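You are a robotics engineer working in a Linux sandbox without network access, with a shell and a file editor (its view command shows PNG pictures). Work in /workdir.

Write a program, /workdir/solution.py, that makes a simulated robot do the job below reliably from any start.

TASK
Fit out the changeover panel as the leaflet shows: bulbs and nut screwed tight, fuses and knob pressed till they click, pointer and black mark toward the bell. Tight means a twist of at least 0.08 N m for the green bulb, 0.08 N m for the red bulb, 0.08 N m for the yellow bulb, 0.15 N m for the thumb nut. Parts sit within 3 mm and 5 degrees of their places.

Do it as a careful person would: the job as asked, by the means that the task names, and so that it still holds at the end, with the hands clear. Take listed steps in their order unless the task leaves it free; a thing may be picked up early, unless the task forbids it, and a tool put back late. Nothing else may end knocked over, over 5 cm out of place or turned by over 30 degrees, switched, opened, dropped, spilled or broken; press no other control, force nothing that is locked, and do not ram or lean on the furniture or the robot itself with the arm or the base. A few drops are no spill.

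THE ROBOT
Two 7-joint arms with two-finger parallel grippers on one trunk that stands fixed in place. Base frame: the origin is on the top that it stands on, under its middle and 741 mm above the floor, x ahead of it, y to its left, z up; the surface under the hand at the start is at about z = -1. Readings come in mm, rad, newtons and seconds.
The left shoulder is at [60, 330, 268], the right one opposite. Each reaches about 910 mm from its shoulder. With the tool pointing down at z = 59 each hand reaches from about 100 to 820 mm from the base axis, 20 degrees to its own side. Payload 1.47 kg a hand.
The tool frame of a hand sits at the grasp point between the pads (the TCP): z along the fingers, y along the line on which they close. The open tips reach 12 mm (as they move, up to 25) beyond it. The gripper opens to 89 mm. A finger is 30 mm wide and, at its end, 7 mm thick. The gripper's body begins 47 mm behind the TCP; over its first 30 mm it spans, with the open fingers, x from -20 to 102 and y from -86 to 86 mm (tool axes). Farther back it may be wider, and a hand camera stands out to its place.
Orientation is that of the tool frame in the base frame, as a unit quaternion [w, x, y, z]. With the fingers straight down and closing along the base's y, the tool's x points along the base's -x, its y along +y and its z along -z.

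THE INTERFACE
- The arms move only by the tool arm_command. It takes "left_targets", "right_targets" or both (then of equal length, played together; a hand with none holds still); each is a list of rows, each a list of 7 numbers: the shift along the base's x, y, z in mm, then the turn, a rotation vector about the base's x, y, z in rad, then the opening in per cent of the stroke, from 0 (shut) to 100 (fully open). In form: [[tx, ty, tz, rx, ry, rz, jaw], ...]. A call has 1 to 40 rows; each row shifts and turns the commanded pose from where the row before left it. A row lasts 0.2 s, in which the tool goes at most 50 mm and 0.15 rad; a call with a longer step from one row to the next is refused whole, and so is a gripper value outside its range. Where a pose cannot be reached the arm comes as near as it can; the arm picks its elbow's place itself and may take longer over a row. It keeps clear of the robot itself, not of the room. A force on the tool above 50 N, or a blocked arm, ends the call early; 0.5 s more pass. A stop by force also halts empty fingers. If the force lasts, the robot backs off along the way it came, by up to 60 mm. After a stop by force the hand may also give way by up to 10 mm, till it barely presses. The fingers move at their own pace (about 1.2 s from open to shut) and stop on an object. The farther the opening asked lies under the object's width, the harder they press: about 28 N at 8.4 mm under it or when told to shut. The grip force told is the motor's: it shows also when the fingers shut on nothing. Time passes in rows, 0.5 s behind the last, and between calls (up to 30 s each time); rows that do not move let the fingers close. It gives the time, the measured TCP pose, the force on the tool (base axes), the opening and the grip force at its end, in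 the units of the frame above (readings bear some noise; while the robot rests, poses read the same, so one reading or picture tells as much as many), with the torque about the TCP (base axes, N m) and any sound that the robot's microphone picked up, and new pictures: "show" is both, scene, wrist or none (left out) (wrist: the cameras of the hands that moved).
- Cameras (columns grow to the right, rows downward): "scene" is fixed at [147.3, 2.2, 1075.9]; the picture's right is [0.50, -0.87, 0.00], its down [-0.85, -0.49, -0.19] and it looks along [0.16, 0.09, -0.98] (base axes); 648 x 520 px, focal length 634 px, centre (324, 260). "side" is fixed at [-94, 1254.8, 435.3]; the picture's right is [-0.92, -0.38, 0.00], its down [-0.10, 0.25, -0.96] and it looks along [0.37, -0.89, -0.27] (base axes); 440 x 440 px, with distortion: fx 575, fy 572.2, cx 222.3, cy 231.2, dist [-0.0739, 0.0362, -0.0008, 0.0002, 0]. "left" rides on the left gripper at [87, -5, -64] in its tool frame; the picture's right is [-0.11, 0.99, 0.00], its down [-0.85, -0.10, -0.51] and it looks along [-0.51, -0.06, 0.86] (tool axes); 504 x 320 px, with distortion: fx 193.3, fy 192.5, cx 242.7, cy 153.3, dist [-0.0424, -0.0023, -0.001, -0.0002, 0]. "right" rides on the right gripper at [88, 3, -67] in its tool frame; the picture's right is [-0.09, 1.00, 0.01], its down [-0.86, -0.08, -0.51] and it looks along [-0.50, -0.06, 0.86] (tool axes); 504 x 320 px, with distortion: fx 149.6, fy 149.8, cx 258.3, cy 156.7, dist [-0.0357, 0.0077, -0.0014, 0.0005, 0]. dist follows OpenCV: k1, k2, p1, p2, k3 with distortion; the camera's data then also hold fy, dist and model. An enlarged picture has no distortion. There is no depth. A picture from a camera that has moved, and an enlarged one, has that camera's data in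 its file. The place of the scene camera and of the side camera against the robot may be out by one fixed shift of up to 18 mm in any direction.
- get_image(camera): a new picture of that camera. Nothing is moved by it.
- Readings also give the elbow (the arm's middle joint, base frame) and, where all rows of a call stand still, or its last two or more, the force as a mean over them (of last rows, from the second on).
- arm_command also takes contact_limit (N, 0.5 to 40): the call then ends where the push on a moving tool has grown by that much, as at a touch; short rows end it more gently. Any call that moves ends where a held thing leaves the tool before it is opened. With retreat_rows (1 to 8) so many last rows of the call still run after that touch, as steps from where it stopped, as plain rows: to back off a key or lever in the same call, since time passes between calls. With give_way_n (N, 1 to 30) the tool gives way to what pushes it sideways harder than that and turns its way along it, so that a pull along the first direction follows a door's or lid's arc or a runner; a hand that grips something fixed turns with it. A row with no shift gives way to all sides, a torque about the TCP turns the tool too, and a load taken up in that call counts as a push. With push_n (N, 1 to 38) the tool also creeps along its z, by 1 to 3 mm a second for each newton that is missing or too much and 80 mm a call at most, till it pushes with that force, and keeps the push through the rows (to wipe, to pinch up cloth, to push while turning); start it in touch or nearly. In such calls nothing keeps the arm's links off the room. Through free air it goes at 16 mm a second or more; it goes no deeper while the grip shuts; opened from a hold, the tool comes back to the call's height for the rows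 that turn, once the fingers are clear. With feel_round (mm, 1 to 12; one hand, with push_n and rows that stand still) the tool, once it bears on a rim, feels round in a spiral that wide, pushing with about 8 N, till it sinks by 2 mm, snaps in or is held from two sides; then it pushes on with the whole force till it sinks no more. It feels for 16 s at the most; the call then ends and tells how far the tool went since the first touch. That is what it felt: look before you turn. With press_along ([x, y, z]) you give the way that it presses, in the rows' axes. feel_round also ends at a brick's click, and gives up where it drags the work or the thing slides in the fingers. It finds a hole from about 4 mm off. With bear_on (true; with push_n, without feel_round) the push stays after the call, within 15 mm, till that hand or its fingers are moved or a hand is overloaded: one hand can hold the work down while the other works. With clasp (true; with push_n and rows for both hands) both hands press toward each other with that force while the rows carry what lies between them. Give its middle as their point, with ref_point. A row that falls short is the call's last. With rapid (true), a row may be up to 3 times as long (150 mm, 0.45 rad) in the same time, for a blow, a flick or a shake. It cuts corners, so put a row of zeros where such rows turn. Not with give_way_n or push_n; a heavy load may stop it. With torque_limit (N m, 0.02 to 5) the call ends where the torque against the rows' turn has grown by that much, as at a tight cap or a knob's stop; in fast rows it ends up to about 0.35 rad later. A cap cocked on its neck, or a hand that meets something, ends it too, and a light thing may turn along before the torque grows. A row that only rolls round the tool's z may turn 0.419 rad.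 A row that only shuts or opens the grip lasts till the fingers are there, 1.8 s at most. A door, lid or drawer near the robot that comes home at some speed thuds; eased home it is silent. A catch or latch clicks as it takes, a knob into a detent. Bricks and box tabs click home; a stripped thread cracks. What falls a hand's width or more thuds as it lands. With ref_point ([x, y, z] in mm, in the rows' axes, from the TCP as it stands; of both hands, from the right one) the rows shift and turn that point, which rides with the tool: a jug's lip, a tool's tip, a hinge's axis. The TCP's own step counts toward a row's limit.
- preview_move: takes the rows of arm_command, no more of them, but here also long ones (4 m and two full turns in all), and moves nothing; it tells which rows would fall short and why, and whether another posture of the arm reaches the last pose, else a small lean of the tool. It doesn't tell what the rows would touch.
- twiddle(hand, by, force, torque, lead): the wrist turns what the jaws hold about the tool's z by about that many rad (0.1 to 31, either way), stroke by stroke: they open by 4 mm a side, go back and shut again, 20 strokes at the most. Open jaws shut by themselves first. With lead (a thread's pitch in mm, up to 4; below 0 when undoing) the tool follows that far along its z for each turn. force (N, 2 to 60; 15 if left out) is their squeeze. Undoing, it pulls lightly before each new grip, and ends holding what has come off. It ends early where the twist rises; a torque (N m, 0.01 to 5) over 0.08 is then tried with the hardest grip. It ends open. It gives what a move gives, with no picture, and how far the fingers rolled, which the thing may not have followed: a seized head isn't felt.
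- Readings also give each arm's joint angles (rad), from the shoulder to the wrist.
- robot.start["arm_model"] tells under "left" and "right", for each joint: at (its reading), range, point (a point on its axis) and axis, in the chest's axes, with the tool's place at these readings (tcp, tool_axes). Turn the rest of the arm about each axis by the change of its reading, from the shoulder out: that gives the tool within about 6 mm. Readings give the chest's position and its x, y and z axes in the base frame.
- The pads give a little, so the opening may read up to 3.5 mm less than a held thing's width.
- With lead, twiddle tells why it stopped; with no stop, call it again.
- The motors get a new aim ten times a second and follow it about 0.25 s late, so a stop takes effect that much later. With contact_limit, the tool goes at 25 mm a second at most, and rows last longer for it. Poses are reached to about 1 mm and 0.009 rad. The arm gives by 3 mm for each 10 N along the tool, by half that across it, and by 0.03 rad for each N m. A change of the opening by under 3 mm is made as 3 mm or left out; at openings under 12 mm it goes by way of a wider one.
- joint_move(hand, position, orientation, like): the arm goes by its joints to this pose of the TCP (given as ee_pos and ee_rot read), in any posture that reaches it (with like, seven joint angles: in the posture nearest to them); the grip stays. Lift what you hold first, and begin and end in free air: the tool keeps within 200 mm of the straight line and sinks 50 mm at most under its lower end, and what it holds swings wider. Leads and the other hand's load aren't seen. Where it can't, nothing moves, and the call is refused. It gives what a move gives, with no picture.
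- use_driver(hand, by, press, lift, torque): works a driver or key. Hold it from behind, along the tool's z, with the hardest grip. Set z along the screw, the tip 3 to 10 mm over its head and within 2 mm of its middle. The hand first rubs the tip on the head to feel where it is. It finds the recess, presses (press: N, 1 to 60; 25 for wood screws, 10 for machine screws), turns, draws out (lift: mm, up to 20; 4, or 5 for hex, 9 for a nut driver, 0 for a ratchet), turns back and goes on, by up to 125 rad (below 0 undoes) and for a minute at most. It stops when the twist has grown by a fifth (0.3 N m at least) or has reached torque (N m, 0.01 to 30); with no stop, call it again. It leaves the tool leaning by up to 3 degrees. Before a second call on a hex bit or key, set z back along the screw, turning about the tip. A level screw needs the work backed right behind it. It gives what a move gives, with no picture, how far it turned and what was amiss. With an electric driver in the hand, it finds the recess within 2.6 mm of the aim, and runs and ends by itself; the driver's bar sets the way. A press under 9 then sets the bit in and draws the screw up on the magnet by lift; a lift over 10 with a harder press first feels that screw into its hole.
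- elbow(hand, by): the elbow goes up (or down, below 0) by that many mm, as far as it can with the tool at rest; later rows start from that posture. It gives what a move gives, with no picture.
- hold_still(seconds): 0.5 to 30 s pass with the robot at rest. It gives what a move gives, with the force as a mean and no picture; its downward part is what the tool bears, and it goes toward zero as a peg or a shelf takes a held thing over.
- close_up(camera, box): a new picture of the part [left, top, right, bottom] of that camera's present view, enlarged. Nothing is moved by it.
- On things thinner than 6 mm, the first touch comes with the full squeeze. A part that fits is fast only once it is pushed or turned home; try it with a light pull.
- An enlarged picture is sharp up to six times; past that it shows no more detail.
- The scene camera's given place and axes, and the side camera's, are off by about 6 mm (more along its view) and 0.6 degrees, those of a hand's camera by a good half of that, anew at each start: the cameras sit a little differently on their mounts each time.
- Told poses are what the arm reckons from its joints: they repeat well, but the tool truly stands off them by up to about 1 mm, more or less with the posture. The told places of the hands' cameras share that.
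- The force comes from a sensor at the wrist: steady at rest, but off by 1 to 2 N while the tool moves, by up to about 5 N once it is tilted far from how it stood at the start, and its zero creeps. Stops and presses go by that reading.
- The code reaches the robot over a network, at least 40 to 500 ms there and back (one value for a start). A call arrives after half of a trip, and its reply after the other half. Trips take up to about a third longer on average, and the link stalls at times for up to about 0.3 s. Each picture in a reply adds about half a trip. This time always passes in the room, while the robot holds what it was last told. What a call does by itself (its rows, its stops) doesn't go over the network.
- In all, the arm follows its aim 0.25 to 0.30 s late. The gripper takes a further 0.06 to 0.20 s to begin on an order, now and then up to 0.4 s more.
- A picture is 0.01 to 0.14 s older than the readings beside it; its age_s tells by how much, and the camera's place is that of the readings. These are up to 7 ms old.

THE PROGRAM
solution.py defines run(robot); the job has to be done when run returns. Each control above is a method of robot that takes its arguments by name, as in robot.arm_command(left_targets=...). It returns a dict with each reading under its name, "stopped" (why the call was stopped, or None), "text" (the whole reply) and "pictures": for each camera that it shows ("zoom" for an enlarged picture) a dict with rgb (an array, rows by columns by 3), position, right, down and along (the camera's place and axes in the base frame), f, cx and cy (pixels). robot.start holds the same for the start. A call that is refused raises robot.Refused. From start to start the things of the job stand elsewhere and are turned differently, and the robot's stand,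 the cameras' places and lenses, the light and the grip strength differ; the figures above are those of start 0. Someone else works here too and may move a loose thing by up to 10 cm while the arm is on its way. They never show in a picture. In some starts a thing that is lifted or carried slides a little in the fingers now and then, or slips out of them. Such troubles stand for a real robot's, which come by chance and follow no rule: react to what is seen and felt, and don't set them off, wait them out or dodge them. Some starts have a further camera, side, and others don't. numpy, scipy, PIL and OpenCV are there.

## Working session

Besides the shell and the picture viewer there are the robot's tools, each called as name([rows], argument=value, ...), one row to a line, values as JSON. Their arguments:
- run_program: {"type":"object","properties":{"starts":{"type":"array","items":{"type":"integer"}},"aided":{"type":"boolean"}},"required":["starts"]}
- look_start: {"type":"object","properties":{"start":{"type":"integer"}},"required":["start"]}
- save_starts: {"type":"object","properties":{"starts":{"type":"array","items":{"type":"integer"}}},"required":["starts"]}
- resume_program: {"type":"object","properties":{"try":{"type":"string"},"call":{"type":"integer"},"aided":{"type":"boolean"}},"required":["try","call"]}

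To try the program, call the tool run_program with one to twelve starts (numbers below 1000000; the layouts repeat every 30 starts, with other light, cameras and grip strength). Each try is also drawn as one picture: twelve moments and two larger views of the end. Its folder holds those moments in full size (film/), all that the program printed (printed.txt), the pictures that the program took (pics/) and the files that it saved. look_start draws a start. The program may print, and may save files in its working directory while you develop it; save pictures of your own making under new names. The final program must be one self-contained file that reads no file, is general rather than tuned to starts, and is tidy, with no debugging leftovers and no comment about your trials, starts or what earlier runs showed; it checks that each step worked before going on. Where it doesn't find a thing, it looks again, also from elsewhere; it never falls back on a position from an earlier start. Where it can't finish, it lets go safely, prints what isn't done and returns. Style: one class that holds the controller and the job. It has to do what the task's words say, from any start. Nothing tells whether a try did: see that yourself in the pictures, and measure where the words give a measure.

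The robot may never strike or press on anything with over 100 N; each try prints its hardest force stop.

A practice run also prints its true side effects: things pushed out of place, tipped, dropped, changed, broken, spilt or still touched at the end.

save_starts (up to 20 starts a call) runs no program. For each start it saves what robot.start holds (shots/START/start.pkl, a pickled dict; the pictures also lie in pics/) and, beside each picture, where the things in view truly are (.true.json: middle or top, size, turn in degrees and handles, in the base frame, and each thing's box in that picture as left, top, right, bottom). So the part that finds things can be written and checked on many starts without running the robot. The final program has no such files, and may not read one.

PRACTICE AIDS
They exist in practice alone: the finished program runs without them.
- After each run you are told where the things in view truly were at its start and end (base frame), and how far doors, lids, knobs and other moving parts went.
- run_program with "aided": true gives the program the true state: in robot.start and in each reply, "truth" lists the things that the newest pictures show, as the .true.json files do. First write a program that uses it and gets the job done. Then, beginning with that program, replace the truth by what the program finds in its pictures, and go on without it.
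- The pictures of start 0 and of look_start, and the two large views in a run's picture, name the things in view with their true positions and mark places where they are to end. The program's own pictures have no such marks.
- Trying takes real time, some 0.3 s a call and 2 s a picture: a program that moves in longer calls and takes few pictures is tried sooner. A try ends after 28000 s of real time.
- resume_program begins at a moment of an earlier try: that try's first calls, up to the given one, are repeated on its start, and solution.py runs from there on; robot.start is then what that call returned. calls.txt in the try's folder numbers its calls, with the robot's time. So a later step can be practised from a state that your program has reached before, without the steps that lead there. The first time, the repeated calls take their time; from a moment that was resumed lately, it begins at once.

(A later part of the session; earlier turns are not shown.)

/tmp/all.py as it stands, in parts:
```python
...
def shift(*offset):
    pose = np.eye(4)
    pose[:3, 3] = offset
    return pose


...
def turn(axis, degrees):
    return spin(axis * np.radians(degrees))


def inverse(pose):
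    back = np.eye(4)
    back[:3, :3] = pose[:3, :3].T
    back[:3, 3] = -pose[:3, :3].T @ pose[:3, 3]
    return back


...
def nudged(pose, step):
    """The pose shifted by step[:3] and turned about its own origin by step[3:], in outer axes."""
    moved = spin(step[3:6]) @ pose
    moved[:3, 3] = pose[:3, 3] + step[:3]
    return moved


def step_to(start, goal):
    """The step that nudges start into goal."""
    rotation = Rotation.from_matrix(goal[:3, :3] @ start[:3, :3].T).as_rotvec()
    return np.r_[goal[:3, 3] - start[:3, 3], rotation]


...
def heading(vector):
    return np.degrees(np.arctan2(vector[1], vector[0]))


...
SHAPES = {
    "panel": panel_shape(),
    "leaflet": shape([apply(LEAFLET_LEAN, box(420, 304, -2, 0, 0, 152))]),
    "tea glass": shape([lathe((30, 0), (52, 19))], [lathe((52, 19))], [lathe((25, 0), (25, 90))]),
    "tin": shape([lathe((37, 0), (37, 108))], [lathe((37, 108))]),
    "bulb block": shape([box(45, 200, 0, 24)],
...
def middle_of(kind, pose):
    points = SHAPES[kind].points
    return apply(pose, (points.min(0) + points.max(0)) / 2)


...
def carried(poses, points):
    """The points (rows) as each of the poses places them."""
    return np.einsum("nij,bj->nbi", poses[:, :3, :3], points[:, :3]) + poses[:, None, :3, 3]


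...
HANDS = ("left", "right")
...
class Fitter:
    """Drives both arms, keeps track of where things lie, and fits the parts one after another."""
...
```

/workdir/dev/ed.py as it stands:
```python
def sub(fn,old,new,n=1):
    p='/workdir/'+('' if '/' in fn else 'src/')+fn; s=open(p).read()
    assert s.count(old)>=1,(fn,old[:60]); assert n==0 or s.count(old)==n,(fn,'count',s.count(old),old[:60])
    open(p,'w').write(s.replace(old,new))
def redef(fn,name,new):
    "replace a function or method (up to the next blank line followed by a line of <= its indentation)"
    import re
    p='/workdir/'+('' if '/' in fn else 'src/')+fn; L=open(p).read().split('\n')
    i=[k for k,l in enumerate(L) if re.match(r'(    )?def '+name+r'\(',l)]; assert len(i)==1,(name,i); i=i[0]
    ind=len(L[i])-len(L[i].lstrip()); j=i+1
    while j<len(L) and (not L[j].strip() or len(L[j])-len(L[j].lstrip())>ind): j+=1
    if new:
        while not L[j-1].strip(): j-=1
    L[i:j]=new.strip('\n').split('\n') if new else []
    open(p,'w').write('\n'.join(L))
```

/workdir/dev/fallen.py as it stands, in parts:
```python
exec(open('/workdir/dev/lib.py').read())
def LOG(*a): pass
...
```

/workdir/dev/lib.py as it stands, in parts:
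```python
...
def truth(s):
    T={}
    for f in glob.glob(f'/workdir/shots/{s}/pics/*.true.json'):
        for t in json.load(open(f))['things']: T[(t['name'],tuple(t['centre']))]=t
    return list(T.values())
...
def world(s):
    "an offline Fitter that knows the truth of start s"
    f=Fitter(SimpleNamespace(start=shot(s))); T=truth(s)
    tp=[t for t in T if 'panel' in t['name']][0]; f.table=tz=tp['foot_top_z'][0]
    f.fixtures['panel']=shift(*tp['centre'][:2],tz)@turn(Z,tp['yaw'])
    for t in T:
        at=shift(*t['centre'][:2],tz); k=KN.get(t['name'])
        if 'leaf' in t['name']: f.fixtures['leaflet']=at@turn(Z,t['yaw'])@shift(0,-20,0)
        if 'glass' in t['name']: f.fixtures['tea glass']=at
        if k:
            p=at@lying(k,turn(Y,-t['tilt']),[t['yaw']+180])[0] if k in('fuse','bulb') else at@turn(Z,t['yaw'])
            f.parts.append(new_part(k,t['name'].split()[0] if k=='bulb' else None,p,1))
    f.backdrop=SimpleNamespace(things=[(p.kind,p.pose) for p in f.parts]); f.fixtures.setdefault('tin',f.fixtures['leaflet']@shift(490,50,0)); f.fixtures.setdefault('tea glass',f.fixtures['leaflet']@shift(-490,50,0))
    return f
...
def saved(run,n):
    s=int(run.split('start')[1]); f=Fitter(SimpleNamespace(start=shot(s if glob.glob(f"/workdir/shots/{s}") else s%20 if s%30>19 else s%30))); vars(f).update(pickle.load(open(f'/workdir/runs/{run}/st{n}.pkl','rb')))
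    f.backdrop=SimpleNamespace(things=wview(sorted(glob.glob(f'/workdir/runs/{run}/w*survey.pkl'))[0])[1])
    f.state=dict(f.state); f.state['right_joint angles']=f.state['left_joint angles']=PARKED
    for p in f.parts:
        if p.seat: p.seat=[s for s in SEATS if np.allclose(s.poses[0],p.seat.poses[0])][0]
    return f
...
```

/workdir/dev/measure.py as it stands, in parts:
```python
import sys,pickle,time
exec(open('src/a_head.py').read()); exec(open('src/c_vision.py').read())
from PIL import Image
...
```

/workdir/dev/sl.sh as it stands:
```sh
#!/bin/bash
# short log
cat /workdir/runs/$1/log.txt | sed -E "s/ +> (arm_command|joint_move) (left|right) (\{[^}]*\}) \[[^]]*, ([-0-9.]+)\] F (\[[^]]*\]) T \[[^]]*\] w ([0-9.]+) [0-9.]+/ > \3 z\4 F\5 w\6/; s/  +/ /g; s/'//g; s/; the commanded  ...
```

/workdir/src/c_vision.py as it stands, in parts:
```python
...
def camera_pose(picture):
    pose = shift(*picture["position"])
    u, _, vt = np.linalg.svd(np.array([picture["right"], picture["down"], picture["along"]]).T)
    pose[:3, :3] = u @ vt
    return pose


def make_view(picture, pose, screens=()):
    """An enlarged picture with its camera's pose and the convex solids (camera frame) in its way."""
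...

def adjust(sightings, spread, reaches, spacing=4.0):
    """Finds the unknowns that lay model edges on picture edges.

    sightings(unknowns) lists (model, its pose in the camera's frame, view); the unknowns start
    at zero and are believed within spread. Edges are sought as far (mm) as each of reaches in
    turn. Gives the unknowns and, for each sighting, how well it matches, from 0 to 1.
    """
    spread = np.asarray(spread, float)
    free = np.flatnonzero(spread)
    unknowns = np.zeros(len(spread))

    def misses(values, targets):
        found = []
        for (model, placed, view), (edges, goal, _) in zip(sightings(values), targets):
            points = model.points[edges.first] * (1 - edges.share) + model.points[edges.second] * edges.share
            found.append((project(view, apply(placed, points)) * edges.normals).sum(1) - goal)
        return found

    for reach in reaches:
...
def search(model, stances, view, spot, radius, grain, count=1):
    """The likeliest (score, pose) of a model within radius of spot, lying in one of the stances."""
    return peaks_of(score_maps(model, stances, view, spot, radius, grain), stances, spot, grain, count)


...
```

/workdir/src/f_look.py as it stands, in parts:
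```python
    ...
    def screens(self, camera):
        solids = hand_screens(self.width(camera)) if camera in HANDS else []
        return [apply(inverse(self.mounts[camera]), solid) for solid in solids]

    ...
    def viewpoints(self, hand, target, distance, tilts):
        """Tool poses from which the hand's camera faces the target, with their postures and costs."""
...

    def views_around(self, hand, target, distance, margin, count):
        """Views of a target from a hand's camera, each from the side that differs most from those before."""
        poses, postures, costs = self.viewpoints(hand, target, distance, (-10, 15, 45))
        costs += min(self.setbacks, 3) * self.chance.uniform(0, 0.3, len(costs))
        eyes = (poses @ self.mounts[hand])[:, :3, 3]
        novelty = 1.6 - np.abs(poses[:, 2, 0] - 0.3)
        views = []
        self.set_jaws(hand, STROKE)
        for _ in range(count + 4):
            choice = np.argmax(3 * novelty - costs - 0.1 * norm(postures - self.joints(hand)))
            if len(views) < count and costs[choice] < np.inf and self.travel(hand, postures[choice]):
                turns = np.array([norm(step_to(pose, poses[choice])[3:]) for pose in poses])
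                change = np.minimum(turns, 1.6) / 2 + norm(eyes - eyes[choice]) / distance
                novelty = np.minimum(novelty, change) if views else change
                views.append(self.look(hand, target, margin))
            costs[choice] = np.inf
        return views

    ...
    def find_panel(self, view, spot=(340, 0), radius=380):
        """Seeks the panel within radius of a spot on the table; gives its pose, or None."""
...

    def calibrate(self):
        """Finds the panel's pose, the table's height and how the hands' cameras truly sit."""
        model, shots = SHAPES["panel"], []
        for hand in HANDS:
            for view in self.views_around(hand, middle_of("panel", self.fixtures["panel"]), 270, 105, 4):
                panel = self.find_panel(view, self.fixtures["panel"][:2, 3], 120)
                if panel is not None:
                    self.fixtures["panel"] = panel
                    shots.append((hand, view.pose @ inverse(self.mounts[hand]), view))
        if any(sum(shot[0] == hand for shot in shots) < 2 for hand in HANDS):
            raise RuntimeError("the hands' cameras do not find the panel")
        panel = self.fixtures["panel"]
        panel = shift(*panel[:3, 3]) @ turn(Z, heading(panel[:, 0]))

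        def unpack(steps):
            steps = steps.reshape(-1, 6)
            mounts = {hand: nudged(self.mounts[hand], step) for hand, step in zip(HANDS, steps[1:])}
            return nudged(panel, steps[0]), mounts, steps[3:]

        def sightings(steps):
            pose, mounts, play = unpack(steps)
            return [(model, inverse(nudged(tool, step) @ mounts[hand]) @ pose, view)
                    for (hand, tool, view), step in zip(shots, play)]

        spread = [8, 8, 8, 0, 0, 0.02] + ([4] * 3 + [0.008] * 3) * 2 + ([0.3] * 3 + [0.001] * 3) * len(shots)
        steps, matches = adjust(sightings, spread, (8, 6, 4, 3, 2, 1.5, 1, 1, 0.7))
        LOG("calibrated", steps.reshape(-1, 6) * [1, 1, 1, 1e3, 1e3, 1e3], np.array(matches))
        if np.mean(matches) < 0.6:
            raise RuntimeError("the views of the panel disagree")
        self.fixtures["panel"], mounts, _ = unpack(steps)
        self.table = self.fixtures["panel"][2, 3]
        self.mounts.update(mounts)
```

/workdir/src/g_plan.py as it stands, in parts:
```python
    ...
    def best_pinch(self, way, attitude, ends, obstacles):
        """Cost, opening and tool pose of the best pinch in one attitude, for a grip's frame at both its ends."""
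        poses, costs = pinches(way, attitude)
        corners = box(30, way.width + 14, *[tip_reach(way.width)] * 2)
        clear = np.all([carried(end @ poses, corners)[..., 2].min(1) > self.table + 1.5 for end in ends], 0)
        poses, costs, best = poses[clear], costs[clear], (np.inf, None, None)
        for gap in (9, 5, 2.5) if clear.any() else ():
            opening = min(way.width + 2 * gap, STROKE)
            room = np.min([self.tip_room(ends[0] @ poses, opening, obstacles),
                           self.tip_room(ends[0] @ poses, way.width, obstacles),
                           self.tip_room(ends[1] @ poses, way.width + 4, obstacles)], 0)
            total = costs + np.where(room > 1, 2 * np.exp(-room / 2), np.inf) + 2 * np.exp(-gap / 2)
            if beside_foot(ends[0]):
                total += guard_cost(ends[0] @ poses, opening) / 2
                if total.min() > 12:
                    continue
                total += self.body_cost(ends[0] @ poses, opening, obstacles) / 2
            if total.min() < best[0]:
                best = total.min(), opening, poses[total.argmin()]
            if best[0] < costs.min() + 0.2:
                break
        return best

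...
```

```bash
cd /workdir && cat > dev/tabs.py <<'E'
exec(open('/workdir/dev/lib.py').read())
for d in sorted(glob.glob('/workdir/runs/'+sys.argv[1]+'_start*')):
    try: L=open(d+'/log.txt').read()
    except: continue
    s=int(d.split('start')[1]); m=re.search(r'calibrated (\[\[.*?\]\]) (\[.*?\])\n.*?tall leaflet \S+ \S+ \[(.*?)\]',L,re.S)
    if not m: continue
    tz=[t for t in truth(s) if 'panel' in t['name']][0]['foot_top_z'][0]
    A=np.array(re.sub(r'[\[\]]',' ',m[1]).split(),float).reshape(-1,6)
    zs=[int(x) for x in re.findall(r'way \w+ .*, (\d+)\]\]',L[:m.start()])]
    print(d[14:],f'{float(m[3].split()[2])-tz:5.1f}',m[2],A[1,:3],A[2,:3],[z for z in zs if z!=204])
E
python3 dev/tabs.py '0[34][05689]'; ls runs/040_start69/pics | head -30
```

```text
035_start12   0.1 [0.91 0.93 0.93 0.94 0.9  0.9  0.9  0.92] [-0.46  6.39  0.54] [-1.06 -0.4   5.12] [207, 215, 215, 152, 208, 208, 155]
035_start13   1.1 [0.94 0.93 0.94 0.93 0.89 0.92 0.92 0.92] [-2.14 -1.42 -1.63] [-2.58 -0.62 -2.78] [210, 218, 218, 155, 210, 214, 214, 214]
035_start15   1.5 [0.94 0.94 0.94 0.93 0.9  0.93 0.89 0.93] [-5.83  3.45  1.26] [-0.55  0.74 -2.59] [198, 191, 191, 191, 211, 198, 198, 198]
035_start16   0.2 [0.93 0.91 0.93 0.93 0.94 0.91 0.93 0.94] [-0.42  2.93  1.52] [-2.85 -1.93 -0.93] [207, 199, 199, 199, 212, 202, 202, 202]
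035_start17   1.3 [0.89 0.87 0.9  0.88 0.9  0.92 0.92 0.93] [-2.04  3.36  0.76] [ 3.21  1.8  -4.17] [199, 190, 190, 199, 219, 223, 223, 169]
035_start19   1.4 [0.95 0.93 0.94 0.91 0.91 0.89 0.9  0.92] [-0.58  1.63  2.27] [ 2.85 -2.9   0.68] [212, 205, 205, 205, 217, 219, 219, 168]
035_start36   0.4 [0.44 0.88 0.86 0.89 0.89 0.9  0.9  0.91] [ 0.42 -0.49  1.59] [-0.53 -4.33  2.56] [199, 191, 191, 191, 217, 223, 223, 223]
035_start4   1.1 [0.92 0.92 0.92 0.92 0.87 0.87 0.87 0.88] [-1.84 -1.07  0.47] [-4.92 -3.53  1.45] [200, 210, 210, 145, 209, 216, 216, 156]
035_start5   1.5 [0.94 0.93 0.94 0.93 0.92 0.92 0.93 0.91] [2.5  1.92 0.36] [-0.04  2.68  4.6 ] [214, 216, 216, 165, 203, 199, 199, 199]
035_start8   0.6 [0.89 0.87 0.9  0.87 0.89 0.88 0.91 0.93] [ 0.13  0.34 -2.17] [-6.61 -0.47  7.71] [197, 193, 193, 193, 207, 209, 209, 160]
036_start0   1.2 [0.92 0.9  0.92 0.91 0.9  0.92 0.93 0.9 ] [ 0.4  -3.15 -2.31] [-3.83  1.39  2.03] [214, 211, 211, 211, 213, 211, 211, 211]
036_start1   2.0 [0.93 0.93 0.93 0.93 0.9  0.92 0.9  0.92] [-2.94  3.32 -0.96] [-0.01  3.32 -7.96] [219, 226, 226, 164, 209, 210, 210, 210]
036_start12   0.6 [0.91 0.93 0.94 0.94 0.9  0.9  0.91 0.91] [-0.24  6.26  0.16] [-0.79 -0.36  4.66] [207, 215, 215, 152, 208, 208, 155]
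036_start18   0.7 [0.94 0.94 0.94 0.93 0.91 0.91 0.91 0.91] [-0.5  -0.73 -3.01] [-3.34 -1.94  1.7 ] [210, 201, 201, 201, 207, 210, 210, 158]
036_start2   1.6 [0.92 0.9  0.91 0.93 0.89 0.88 0.89 0.89] [-1.14  0.05 -0.31] [-2.13 -2.9  -4.7 ] [209, 200, 200, 200, 209, 214, 214, 160]
036_start3   1.5 [0.95 0.94 0.95 0.93 0.92 0.95 0.94 0.94] [1.26 0.83 2.62] [ 4.94  1.05 -1.01] [221, 228, 228, 168, 215, 218, 218, 218]
036_start36  -0.7 [0.45 0.89 0.87 0.9  0.9  0.9  0.91 0.9 ] [ 0.55 -0.64  2.69] [-0.4  -4.52  3.71] [199, 191, 191, 191, 217, 223, 223, 223]
036_start48   1.3 [0.94 0.93 0.93 0.94 0.91 0.89 0.91 0.92] [ 2.66 -0.86 -6.89] [-3.41 -2.95  6.51] [209, 214, 214, 157, 205, 209, 209, 156]
036_start6   0.4 [0.94 0.93 0.93 0.94 0.91 0.93 0.91 0.94] [-3.19 -1.6  -0.27] [ 3.18 -0.8  -7.88] [202, 192, 192, 168, 214, 209, 209, 209]
036_start9  -0.7 [0.89 0.88 0.89 0.87 0.86 0.89 0.87 0.9 ] [-4.18 -0.17 -0.16] [ 2.53 -0.86 -2.88] [224, 225, 225, 225, 207, 201, 201, 201]
038_start10   0.6 [0.92 0.92 0.91 0.9  0.91 0.91 0.9  0.9 ] [ 1.82 -2.99 -4.6 ] [ 1.93  0.12 -2.11] [197, 201, 201, 201, 206, 201, 201, 201]
038_start11   1.6 [0.92 0.89 0.89 0.91 0.88 0.89 0.88 0.9 ] [-3.81  0.56 -1.14] [ 0.12  2.81 -0.01] [217, 212, 212, 212, 215, 208, 208, 208]
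038_start14   1.0 [0.93 0.93 0.93 0.92 0.9  0.93 0.92 0.91] [0.4  0.9  2.62] [-0.41  0.49 -3.51] [203, 205, 205, 205, 212, 212, 212, 212]
038_start7   1.7 [0.9  0.87 0.88 0.9  0.9  0.93 0.92 0.92] [-0.6   0.91 -2.01] [-5.28 -0.1   4.11] [213, 219, 219, 219, 202, 191, 191, 191]
039_start10   0.6 [0.91 0.91 0.91 0.9  0.9  0.9  0.89 0.9 ] [ 1.69 -3.13 -4.66] [ 1.87  0.08 -2.29] [197, 201, 201, 201, 206, 201, 201, 201]
039_start11   1.7 [0.92 0.89 0.89 0.91 0.89 0.88 0.88 0.91] [-3.72  0.53 -1.31] [ 0.03  2.67 -0.22] [217, 212, 212, 212, 215, 208, 208, 208]
039_start31   0.8 [0.88 0.86 0.89 0.87 0.9  0.92 0.92 0.93] [ 0.7   1.96 -3.86] [ 0.02  1.65 -1.35] [186, 180, 180, 180, 201, 208, 208, 208]
039_start33   0.6 [0.9  0.92 0.92 0.89 0.91 0.9  0.91 0.92] [-1.15 -0.76 -2.24] [2.81 0.86 0.22] [219, 222, 222, 222, 203, 201, 201, 201]
039_start35   0.7 [0.92 0.89 0.91 0.88 0.93 0.92 0.91 0.92] [-0.25  5.23  2.57] [-0.45 -1.12 -0.32] [206, 195, 195, 195, 216, 210, 210, 210]
039_start38   2.8 [0.91 0.89 0.88 0.87 0.89 0.91 0.9  0.92] [-2.13 -4.44  3.71] [2.16 0.55 1.25] [220, 211, 211, 211, 220, 226, 226, 226]
040_start138   1.0 [0.93 0.91 0.93 0.92 0.89 0.93 0.91 0.93] [-1.09  3.63  0.84] [ 4.01  2.9  -1.54] [211, 217, 217, 160, 213, 202, 202, 213]
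040_start34   0.9 [0.91 0.91 0.9  0.91 0.92 0.91 0.91 0.92] [ 0.08 -1.63 -1.54] [ 2.45 -1.2   1.72] [200, 190, 190, 190, 196, 196, 196]
040_start40   1.3 [0.93 0.93 0.93 0.93 0.9  0.91 0.91 0.93] [-3.1  -1.41  2.56] [ 2.48  1.52 -0.79] [211, 212, 212, 164, 221, 212, 212, 212]
040_start42   1.3 [0.91 0.87 0.9  0.9  0.91 0.93 0.92 0.93] [-2.65  0.49  3.96] [ 0.6  -4.79 -3.47] [218, 218, 218, 218, 214, 211, 211, 211]
040_start43   0.9 [0.94 0.93 0.93 0.93 0.9  0.91 0.91 0.92] [5.12 1.44 0.84] [ 0.18 -0.11  3.93] [213, 208, 208, 208, 214, 216, 216, 216]
040_start44   0.2 [0.91 0.94 0.92 0.92 0.94 0.94 0.91 0.9 ] [ 1.38  3.54 -2.86] [ 0.78  0.82 -0.42] [206, 202, 202, 202, 199, 191, 191, 191]
040_start45   0.5 [0.89 0.87 0.89 0.86 0.91 0.88 0.9  0.91] [-3.98 -1.69 -0.94] [-2.17 -0.23  2.45] [205, 195, 195, 195, 203, 197, 197, 197]
040_start66   0.6 [0.91 0.9  0.89 0.91 0.92 0.92 0.91 0.93] [-1.57  0.44  2.46] [-1.82 -1.73  2.  ] [203, 191, 191, 191, 211, 219, 219, 219]
040_start69  -4.2 [0.93 0.93 0.43 0.94 0.5  0.87 0.64 0.89] [ 8.62 -2.57 -8.85] [ 2.84 -3.23 -3.5 ] [232, 234, 234, 234, 202, 205, 205, 205]
040_start79  -5.8 [0.92 0.49 0.93 0.34 0.92 0.92 0.53 0.93] [-1.49  3.62  7.07] [5.49 1.4  1.51] [224, 229, 229, 171, 211, 199, 199, 199]
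000_left.json
000_left.png
000_right.json
000_right.png
000_scene.json
000_scene.png
000_side.json
000_side.png
009_zoom.json
009_zoom.png
010_zoom.json
010_zoom.png
011_zoom.json
011_zoom.png
012_zoom.json
012_zoom.png
013_zoom.json
013_zoom.png
014_zoom.json
014_zoom.png
015_zoom.json
015_zoom.png
016_zoom.json
016_zoom.png
017_zoom.json
017_zoom.png
024_zoom.json
024_zoom.png
028_zoom.json
028_zoom.png
```

```bash
cd /workdir && grep -n "first=\|def adjust" src/c_vision.py; cat > /tmp/e3.py <<'E'
exec(open('/workdir/dev/ed.py').read())
sub('c_vision.py','''def adjust(sightings, spread, reaches, spacing=4.0):''','''def adjust(sightings, spread, reaches, spacing=4.0, guess=0.0):''')
sub('c_vision.py','''the unknowns start
    at zero and are believed within spread. Edges are sought as far (mm) as each of reaches in
    turn. Gives''','''the unknowns start at
    guess and are believed within spread of zero. Edges are sought as far (mm) as each of reaches in
    turn. Gives''')
sub('c_vision.py','''    unknowns = np.zeros(len(spread))
''','''    unknowns = np.zeros(len(spread)) + guess
''')
redef('f_look.py','calibrate','''
    def calibrate(self):
        """Finds the panel's pose, the table's height and how the hands' cameras truly sit."""
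        shots = []
        for hand in HANDS:
            for view in self.views_around(hand, middle_of("panel", self.fixtures["panel"]), 270, 105, 4):
                seen = self.find_panel(view, self.fixtures["panel"][:2, 3], 120)
                if seen is not None:
                    self.fixtures["panel"] = shift(*seen[:3, 3]) @ turn(Z, heading(seen[:, 0]))
                    tool = view.pose @ inverse(self.mounts[hand])
                    shots.append(SimpleNamespace(hand=hand, tool=tool, view=view, seen=seen))
        if any(sum(shot.hand == hand for shot in shots) < 3 for hand in HANDS):
            raise RuntimeError("the hands' cameras do not find the panel")
        panel = self.fixtures["panel"]

        def unpack(steps):
            steps = steps.reshape(-1, 6)
            mounts = {hand: nudged(self.mounts[hand], step) for hand, step in zip(HANDS, steps[1:])}
            return nudged(panel, steps[0]), mounts, steps[3:]

        def sightings(steps):
            pose, mounts, play = unpack(steps)
            return [(SHAPES["panel"], inverse(nudged(shot.tool, step) @ mounts[shot.hand]) @ pose, shot.view)
                    for shot, step in zip(shots, play)]

        # At first the arms' play takes all the blame, so that each view starts on its own edges.
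        guess = np.ravel([np.zeros(6)] * 3 + [step_to(shot.tool, panel @ inverse(shot.seen) @ shot.tool) for shot in shots])
        spread = [20, 20, 20, 0, 0, 0.03] + ([4] * 3 + [0.008] * 3) * 2 + ([0.3] * 3 + [0.001] * 3) * len(shots)
        steps, matches = adjust(sightings, spread, (2, 2, 1.5, 1, 1, 0.7), guess=guess)
        LOG("calibrated", steps.reshape(-1, 6) * [1, 1, 1, 1e3, 1e3, 1e3], np.array(matches))
        if min(matches) < 0.6:
            raise RuntimeError("the views of the panel disagree")
        self.fixtures["panel"], mounts, _ = unpack(steps)
        self.table = self.fixtures["panel"][2, 3]
        self.mounts.update(mounts)
''')
E
python3 /tmp/e3.py; cat > dev/cal.py <<'E'
exec(open('/workdir/dev/lib.py').read())
def pic(fn):
    j=json.load(open(fn[:-3]+'json')); j['rgb']=np.array(Image.open(fn).convert('RGB')); return j
out=[]
def LOG(*a):
    if a[0]=='calibrated': out.append(a[1:])
E=[];done=set()
for d in sorted(glob.glob('/workdir/runs/'+sys.argv[1]+'_start*'))[::-1]:
    s=int(d.split('start')[1])
    if s in done: continue
    done.add(s)
    L=open(d+'/log.txt').read(); n=int(re.search(r'c(\d+)\] calibrated',L)[1]); n0=int(re.search(r'c(\d+)\] calib ',L)[1]); nl=int(re.findall(r'c(\d+)\] calib ',L)[1])
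    w=world(s); f=Fitter(SimpleNamespace(start=shot(s))); f.fixtures['panel']=w.fixtures['panel']@shift(5,5,3)
    V={h:[] for h in HANDS}
    for fn in sorted(glob.glob(d+'/pics/*_zoom.png')):
        p=pic(fn)
        if p['position'][2]>900: continue
        if len(V['right'])>=4: break
        h='left' if len(V['left'])<4 else 'right'
        V[h].append(make_view(p,camera_pose(p),f.screens(h)))
    f.views_around=lambda h,*a:V[h]
    try: f.calibrate()
    except RuntimeError as e: print(s,e,out[-1][1]); continue
    E.append(f.table-w.table); print(s,f'{E[-1]:5.1f}',out[-1][1].min().round(2),out[-1][0][1,:3],out[-1][0][2,:3],'play',np.abs(out[-1][0][3:]).max(0),flush=True)
print(np.mean(E),np.std(E))
E
timeout 550 python3 dev/cal.py '0[34][05689]'
```

```text
84:    return SimpleNamespace(first=first[keep], second=second[keep], share=share[keep, None],
112:def adjust(sightings, spread, reaches, spacing=4.0):
79   0.0 0.9 [-1.32  4.7  -0.07] [ 5.94  1.37 -5.41] play [0.26 0.55 0.5  0.95 2.4  0.98]
69  -1.5 0.87 [  9.2   -2.25 -12.53] [ 2.61 -3.79 -7.24] play [0.22 0.32 0.32 0.99 0.81 0.34]
66  -0.5 0.89 [-1.67  1.03  2.6 ] [-1.68 -1.23  2.  ] play [0.65 0.33 0.29 1.23 1.39 0.57]
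45  -0.1 0.86 [-4.25 -2.16 -1.64] [-2.16 -0.65  2.3 ] play [0.25 0.26 0.16 0.89 0.86 0.43]
44  -1.1 0.9 [ 1.32  3.23 -2.51] [ 0.68  0.69 -0.22] play [0.24 0.27 0.38 1.09 3.01 0.46]
43   0.1 0.9 [4.98 1.11 0.67] [0.24 0.04 3.91] play [0.06 0.13 0.27 1.36 0.65 0.48]
42   0.3 0.87 [-2.33  0.66  4.01] [ 0.51 -4.21 -3.2 ] play [0.25 0.14 0.2  0.89 0.87 0.24]
40   0.2 0.9 [-2.9  -1.2   2.44] [ 2.53  1.6  -0.48] play [0.33 0.49 0.27 1.42 0.77 0.34]
34  -0.1 0.9 [ 0.31 -1.5  -1.32] [ 2.42 -1.06  1.57] play [0.42 0.14 0.17 0.88 1.01 0.4 ]
138   0.1 0.89 [-0.99  3.51  0.97] [ 3.87  2.88 -1.79] play [0.32 0.39 0.13 1.45 0.57 0.29]
38   1.4 0.87 [-2.09 -4.49  4.03] [2.02 0.84 1.13] play [0.5  0.57 0.48 1.98 0.73 0.89]
35  -0.1 0.88 [-0.33  5.88  2.43] [-0.4  -0.46 -0.66] play [0.36 0.52 0.36 2.18 1.54 0.91]
33  -0.6 0.89 [-1.39 -0.76 -2.04] [2.93 0.5  0.44] play [0.08 0.14 0.28 0.95 0.77 0.33]
31  -0.3 0.86 [ 1.04  1.8  -3.37] [-0.06  1.79 -1.46] play [0.18 0.21 0.28 0.66 1.13 0.4 ]
11   0.6 0.87 [-3.63  0.53 -1.27] [0.24 2.48 0.  ] play [0.3  0.23 0.26 0.56 1.84 0.56]
10  -0.0 0.9 [ 1.73 -2.96 -5.24] [ 1.99  0.46 -2.48] play [0.14 0.11 0.16 0.54 1.01 0.35]
7   0.0 0.87 [-0.48  0.59 -1.32] [-5.24 -0.51  4.89] play [0.36 0.32 0.29 1.22 0.88 0.37]
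14   0.4 0.9 [0.41 0.73 2.45] [-0.52  0.69 -3.79] play [0.42 0.21 0.23 1.12 1.74 0.32]
9  -0.9 0.86 [-4.09 -0.32 -0.89] [ 2.25 -1.1  -3.53] play [0.41 0.45 0.23 1.31 1.1  0.27]
6  -0.5 0.91 [-3.29 -1.95 -0.4 ] [ 3.55 -1.18 -8.09] play [0.36 0.21 0.16 1.16 1.22 0.37]
48  -0.1 0.9 [ 2.46 -1.01 -6.42] [-3.64 -3.2   7.11] play [0.39 0.47 0.24 1.39 1.01 0.55]
36   1.0 0.87 [-0.02 -0.23 -0.41] [-0.69 -4.47  0.86] play [0.44 0.22 0.14 1.38 1.61 0.53]
3   0.4 0.92 [1.55 1.13 2.51] [ 4.93  1.37 -1.2 ] play [0.33 0.12 0.27 0.99 2.34 0.49]
2   0.6 0.88 [-1.12  0.24 -0.45] [-2.08 -3.18 -4.63] play [0.29 0.1  0.18 1.11 0.73 0.34]
18  -0.8 0.91 [-0.35 -0.61 -2.71] [-3.44 -2.46  1.91] play [0.15 0.38 0.27 0.59 0.47 0.56]
12  -0.6 0.9 [-0.19  6.5   0.47] [-0.72 -0.48  4.98] play [0.46 0.33 0.3  1.68 1.24 0.69]
1   0.8 0.9 [-3.14  3.48 -1.13] [-0.51  3.26 -7.74] play [0.25 0.4  0.34 1.19 1.18 0.43]
0   0.1 0.89 [ 0.31 -3.12 -2.15] [-3.71  1.37  2.36] play [0.14 0.25 0.1  1.29 0.87 0.36]
8  -0.3 0.87 [ 0.34 -0.21 -2.17] [-6.19 -0.45  7.63] play [0.23 0.29 0.28 1.4  0.91 0.48]
5   0.1 0.91 [2.12 1.72 0.75] [0.33 2.46 5.19] play [0.23 0.33 0.16 2.19 1.58 0.43]
4   0.2 0.87 [-1.91 -0.9   0.06] [-4.57 -3.32  1.49] play [0.29 0.51 0.33 2.5  1.83 0.5 ]
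19   0.4 0.89 [-1.02  1.5   2.31] [ 2.89 -2.66  0.77] play [0.13 0.1  0.28 1.55 1.21 0.44]
17   0.3 0.87 [-2.26  3.35  0.62] [ 3.02  1.87 -4.22] play [0.13 0.21 0.1  0.67 0.68 0.36]
16  -1.0 0.91 [-0.39  3.38  1.48] [-3.11 -1.61 -1.  ] play [0.38 0.28 0.33 1.47 0.81 0.31]
15   0.3 0.89 [-5.58  3.47  1.47] [-0.25  0.88 -2.17] play [0.2  0.17 0.24 0.78 1.26 0.35]
13   0.5 0.89 [-2.41 -1.13 -1.66] [-2.71 -0.89 -2.81] play [0.15 0.21 0.19 0.87 0.44 0.29]
-0.01505100995611492 0.5952854255215114
```

```bash
cd /workdir && cat > /tmp/e4.py <<'E'
exec(open('/workdir/dev/ed.py').read())
sub('f_look.py','def views_around(self, hand, target, distance, margin, count):','def views_around(self, hand, target, distance, margin, count, tilts=(-10, 15, 45)):')
sub('f_look.py','self.viewpoints(hand, target, distance, (-10, 15, 45))','self.viewpoints(hand, target, distance, tilts)')
sub('f_look.py','''        for hand in HANDS:
            for view in self.views_around(hand, middle_of("panel", self.fixtures["panel"]), 270, 105, 4):
''','''        for hand, (count, tilts) in itertools.product(HANDS, ((3, (-10, 15)), (2, (35, 45)))):
            for view in self.views_around(hand, middle_of("panel", self.fixtures["panel"]), 270, 105, count, tilts):
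''')
sub('g_plan.py','''        clear = np.all([carried(end @ poses, corners)[..., 2].min(1) > self.table + 1.5 for end in ends], 0)
''','''        floor = self.table + 2 + 0.4 * min(self.setbacks, 3)
        clear = np.all([carried(end @ poses, corners)[..., 2].min(1) > floor for end in ends], 0)
''')
E
python3 /tmp/e4.py; ./build.sh dev/dbg.py dev/main.py; dev/sl.sh 040_start42 150 | grep -v "^\[[0-9]* c[0-9]*\] > " | grep -A14 "SETBACK" | head -40
```

```text
[279 c150] SETBACK fuse it slipped out of the fingers 
[279 c150] SAVED 150
[287 c162] leads [[65.0, 145.0, 14.0]] []
[287 c162] PLAN fuse right False 4.61 40 50 4.97 [ 74.38 187.93 5.3 ] 89.97 [460.95 164.32 5.32] 90.00
[331 c175] examined fuse 0.84 [ 58.08 187.89 5.69] 90.03
[331 c175] PLAN fuse right False 4.71 40 50 10.04 [ 76.15 188.99 5.71] 90.03 [460.95 164.32 5.32] 90.00
[357 c179] refit fuse 0.87 [-0.07 -0.03 -0.4 0.11 0.12 -0.01] 0.87 0.07
[361 c182] refit fuse 0.87 [ 0.22 0. -0.09 0.01 -0.46 -0.05] 0.88 0.52
[365 c184] gripped 40.00 40 23.10 [0. 0. 0.]
[366 c186] hold fuse 0.89 [-0.06 -0.05 -0.05 0.07 0.1 -0.02] 40.00
[369 c187] REFUSED joint_move it found no way there; nothing moved
[374 c191] hold fuse 0.57 [ 0.43 -0.09 0.76 0.03 0.95 -0.05] 40.00
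[374 c191] slid? 0.88 2.65 [0.3 0. 5.26 0.11 7.29 0.02] [-0.17 0. -0.99]
[374 c191] SLID fuse 0.88 [0.3 0. 5.26 0.11 7.29 0.02] 40.00
[407 c209] examine [ 65. 145. 14.32]
```

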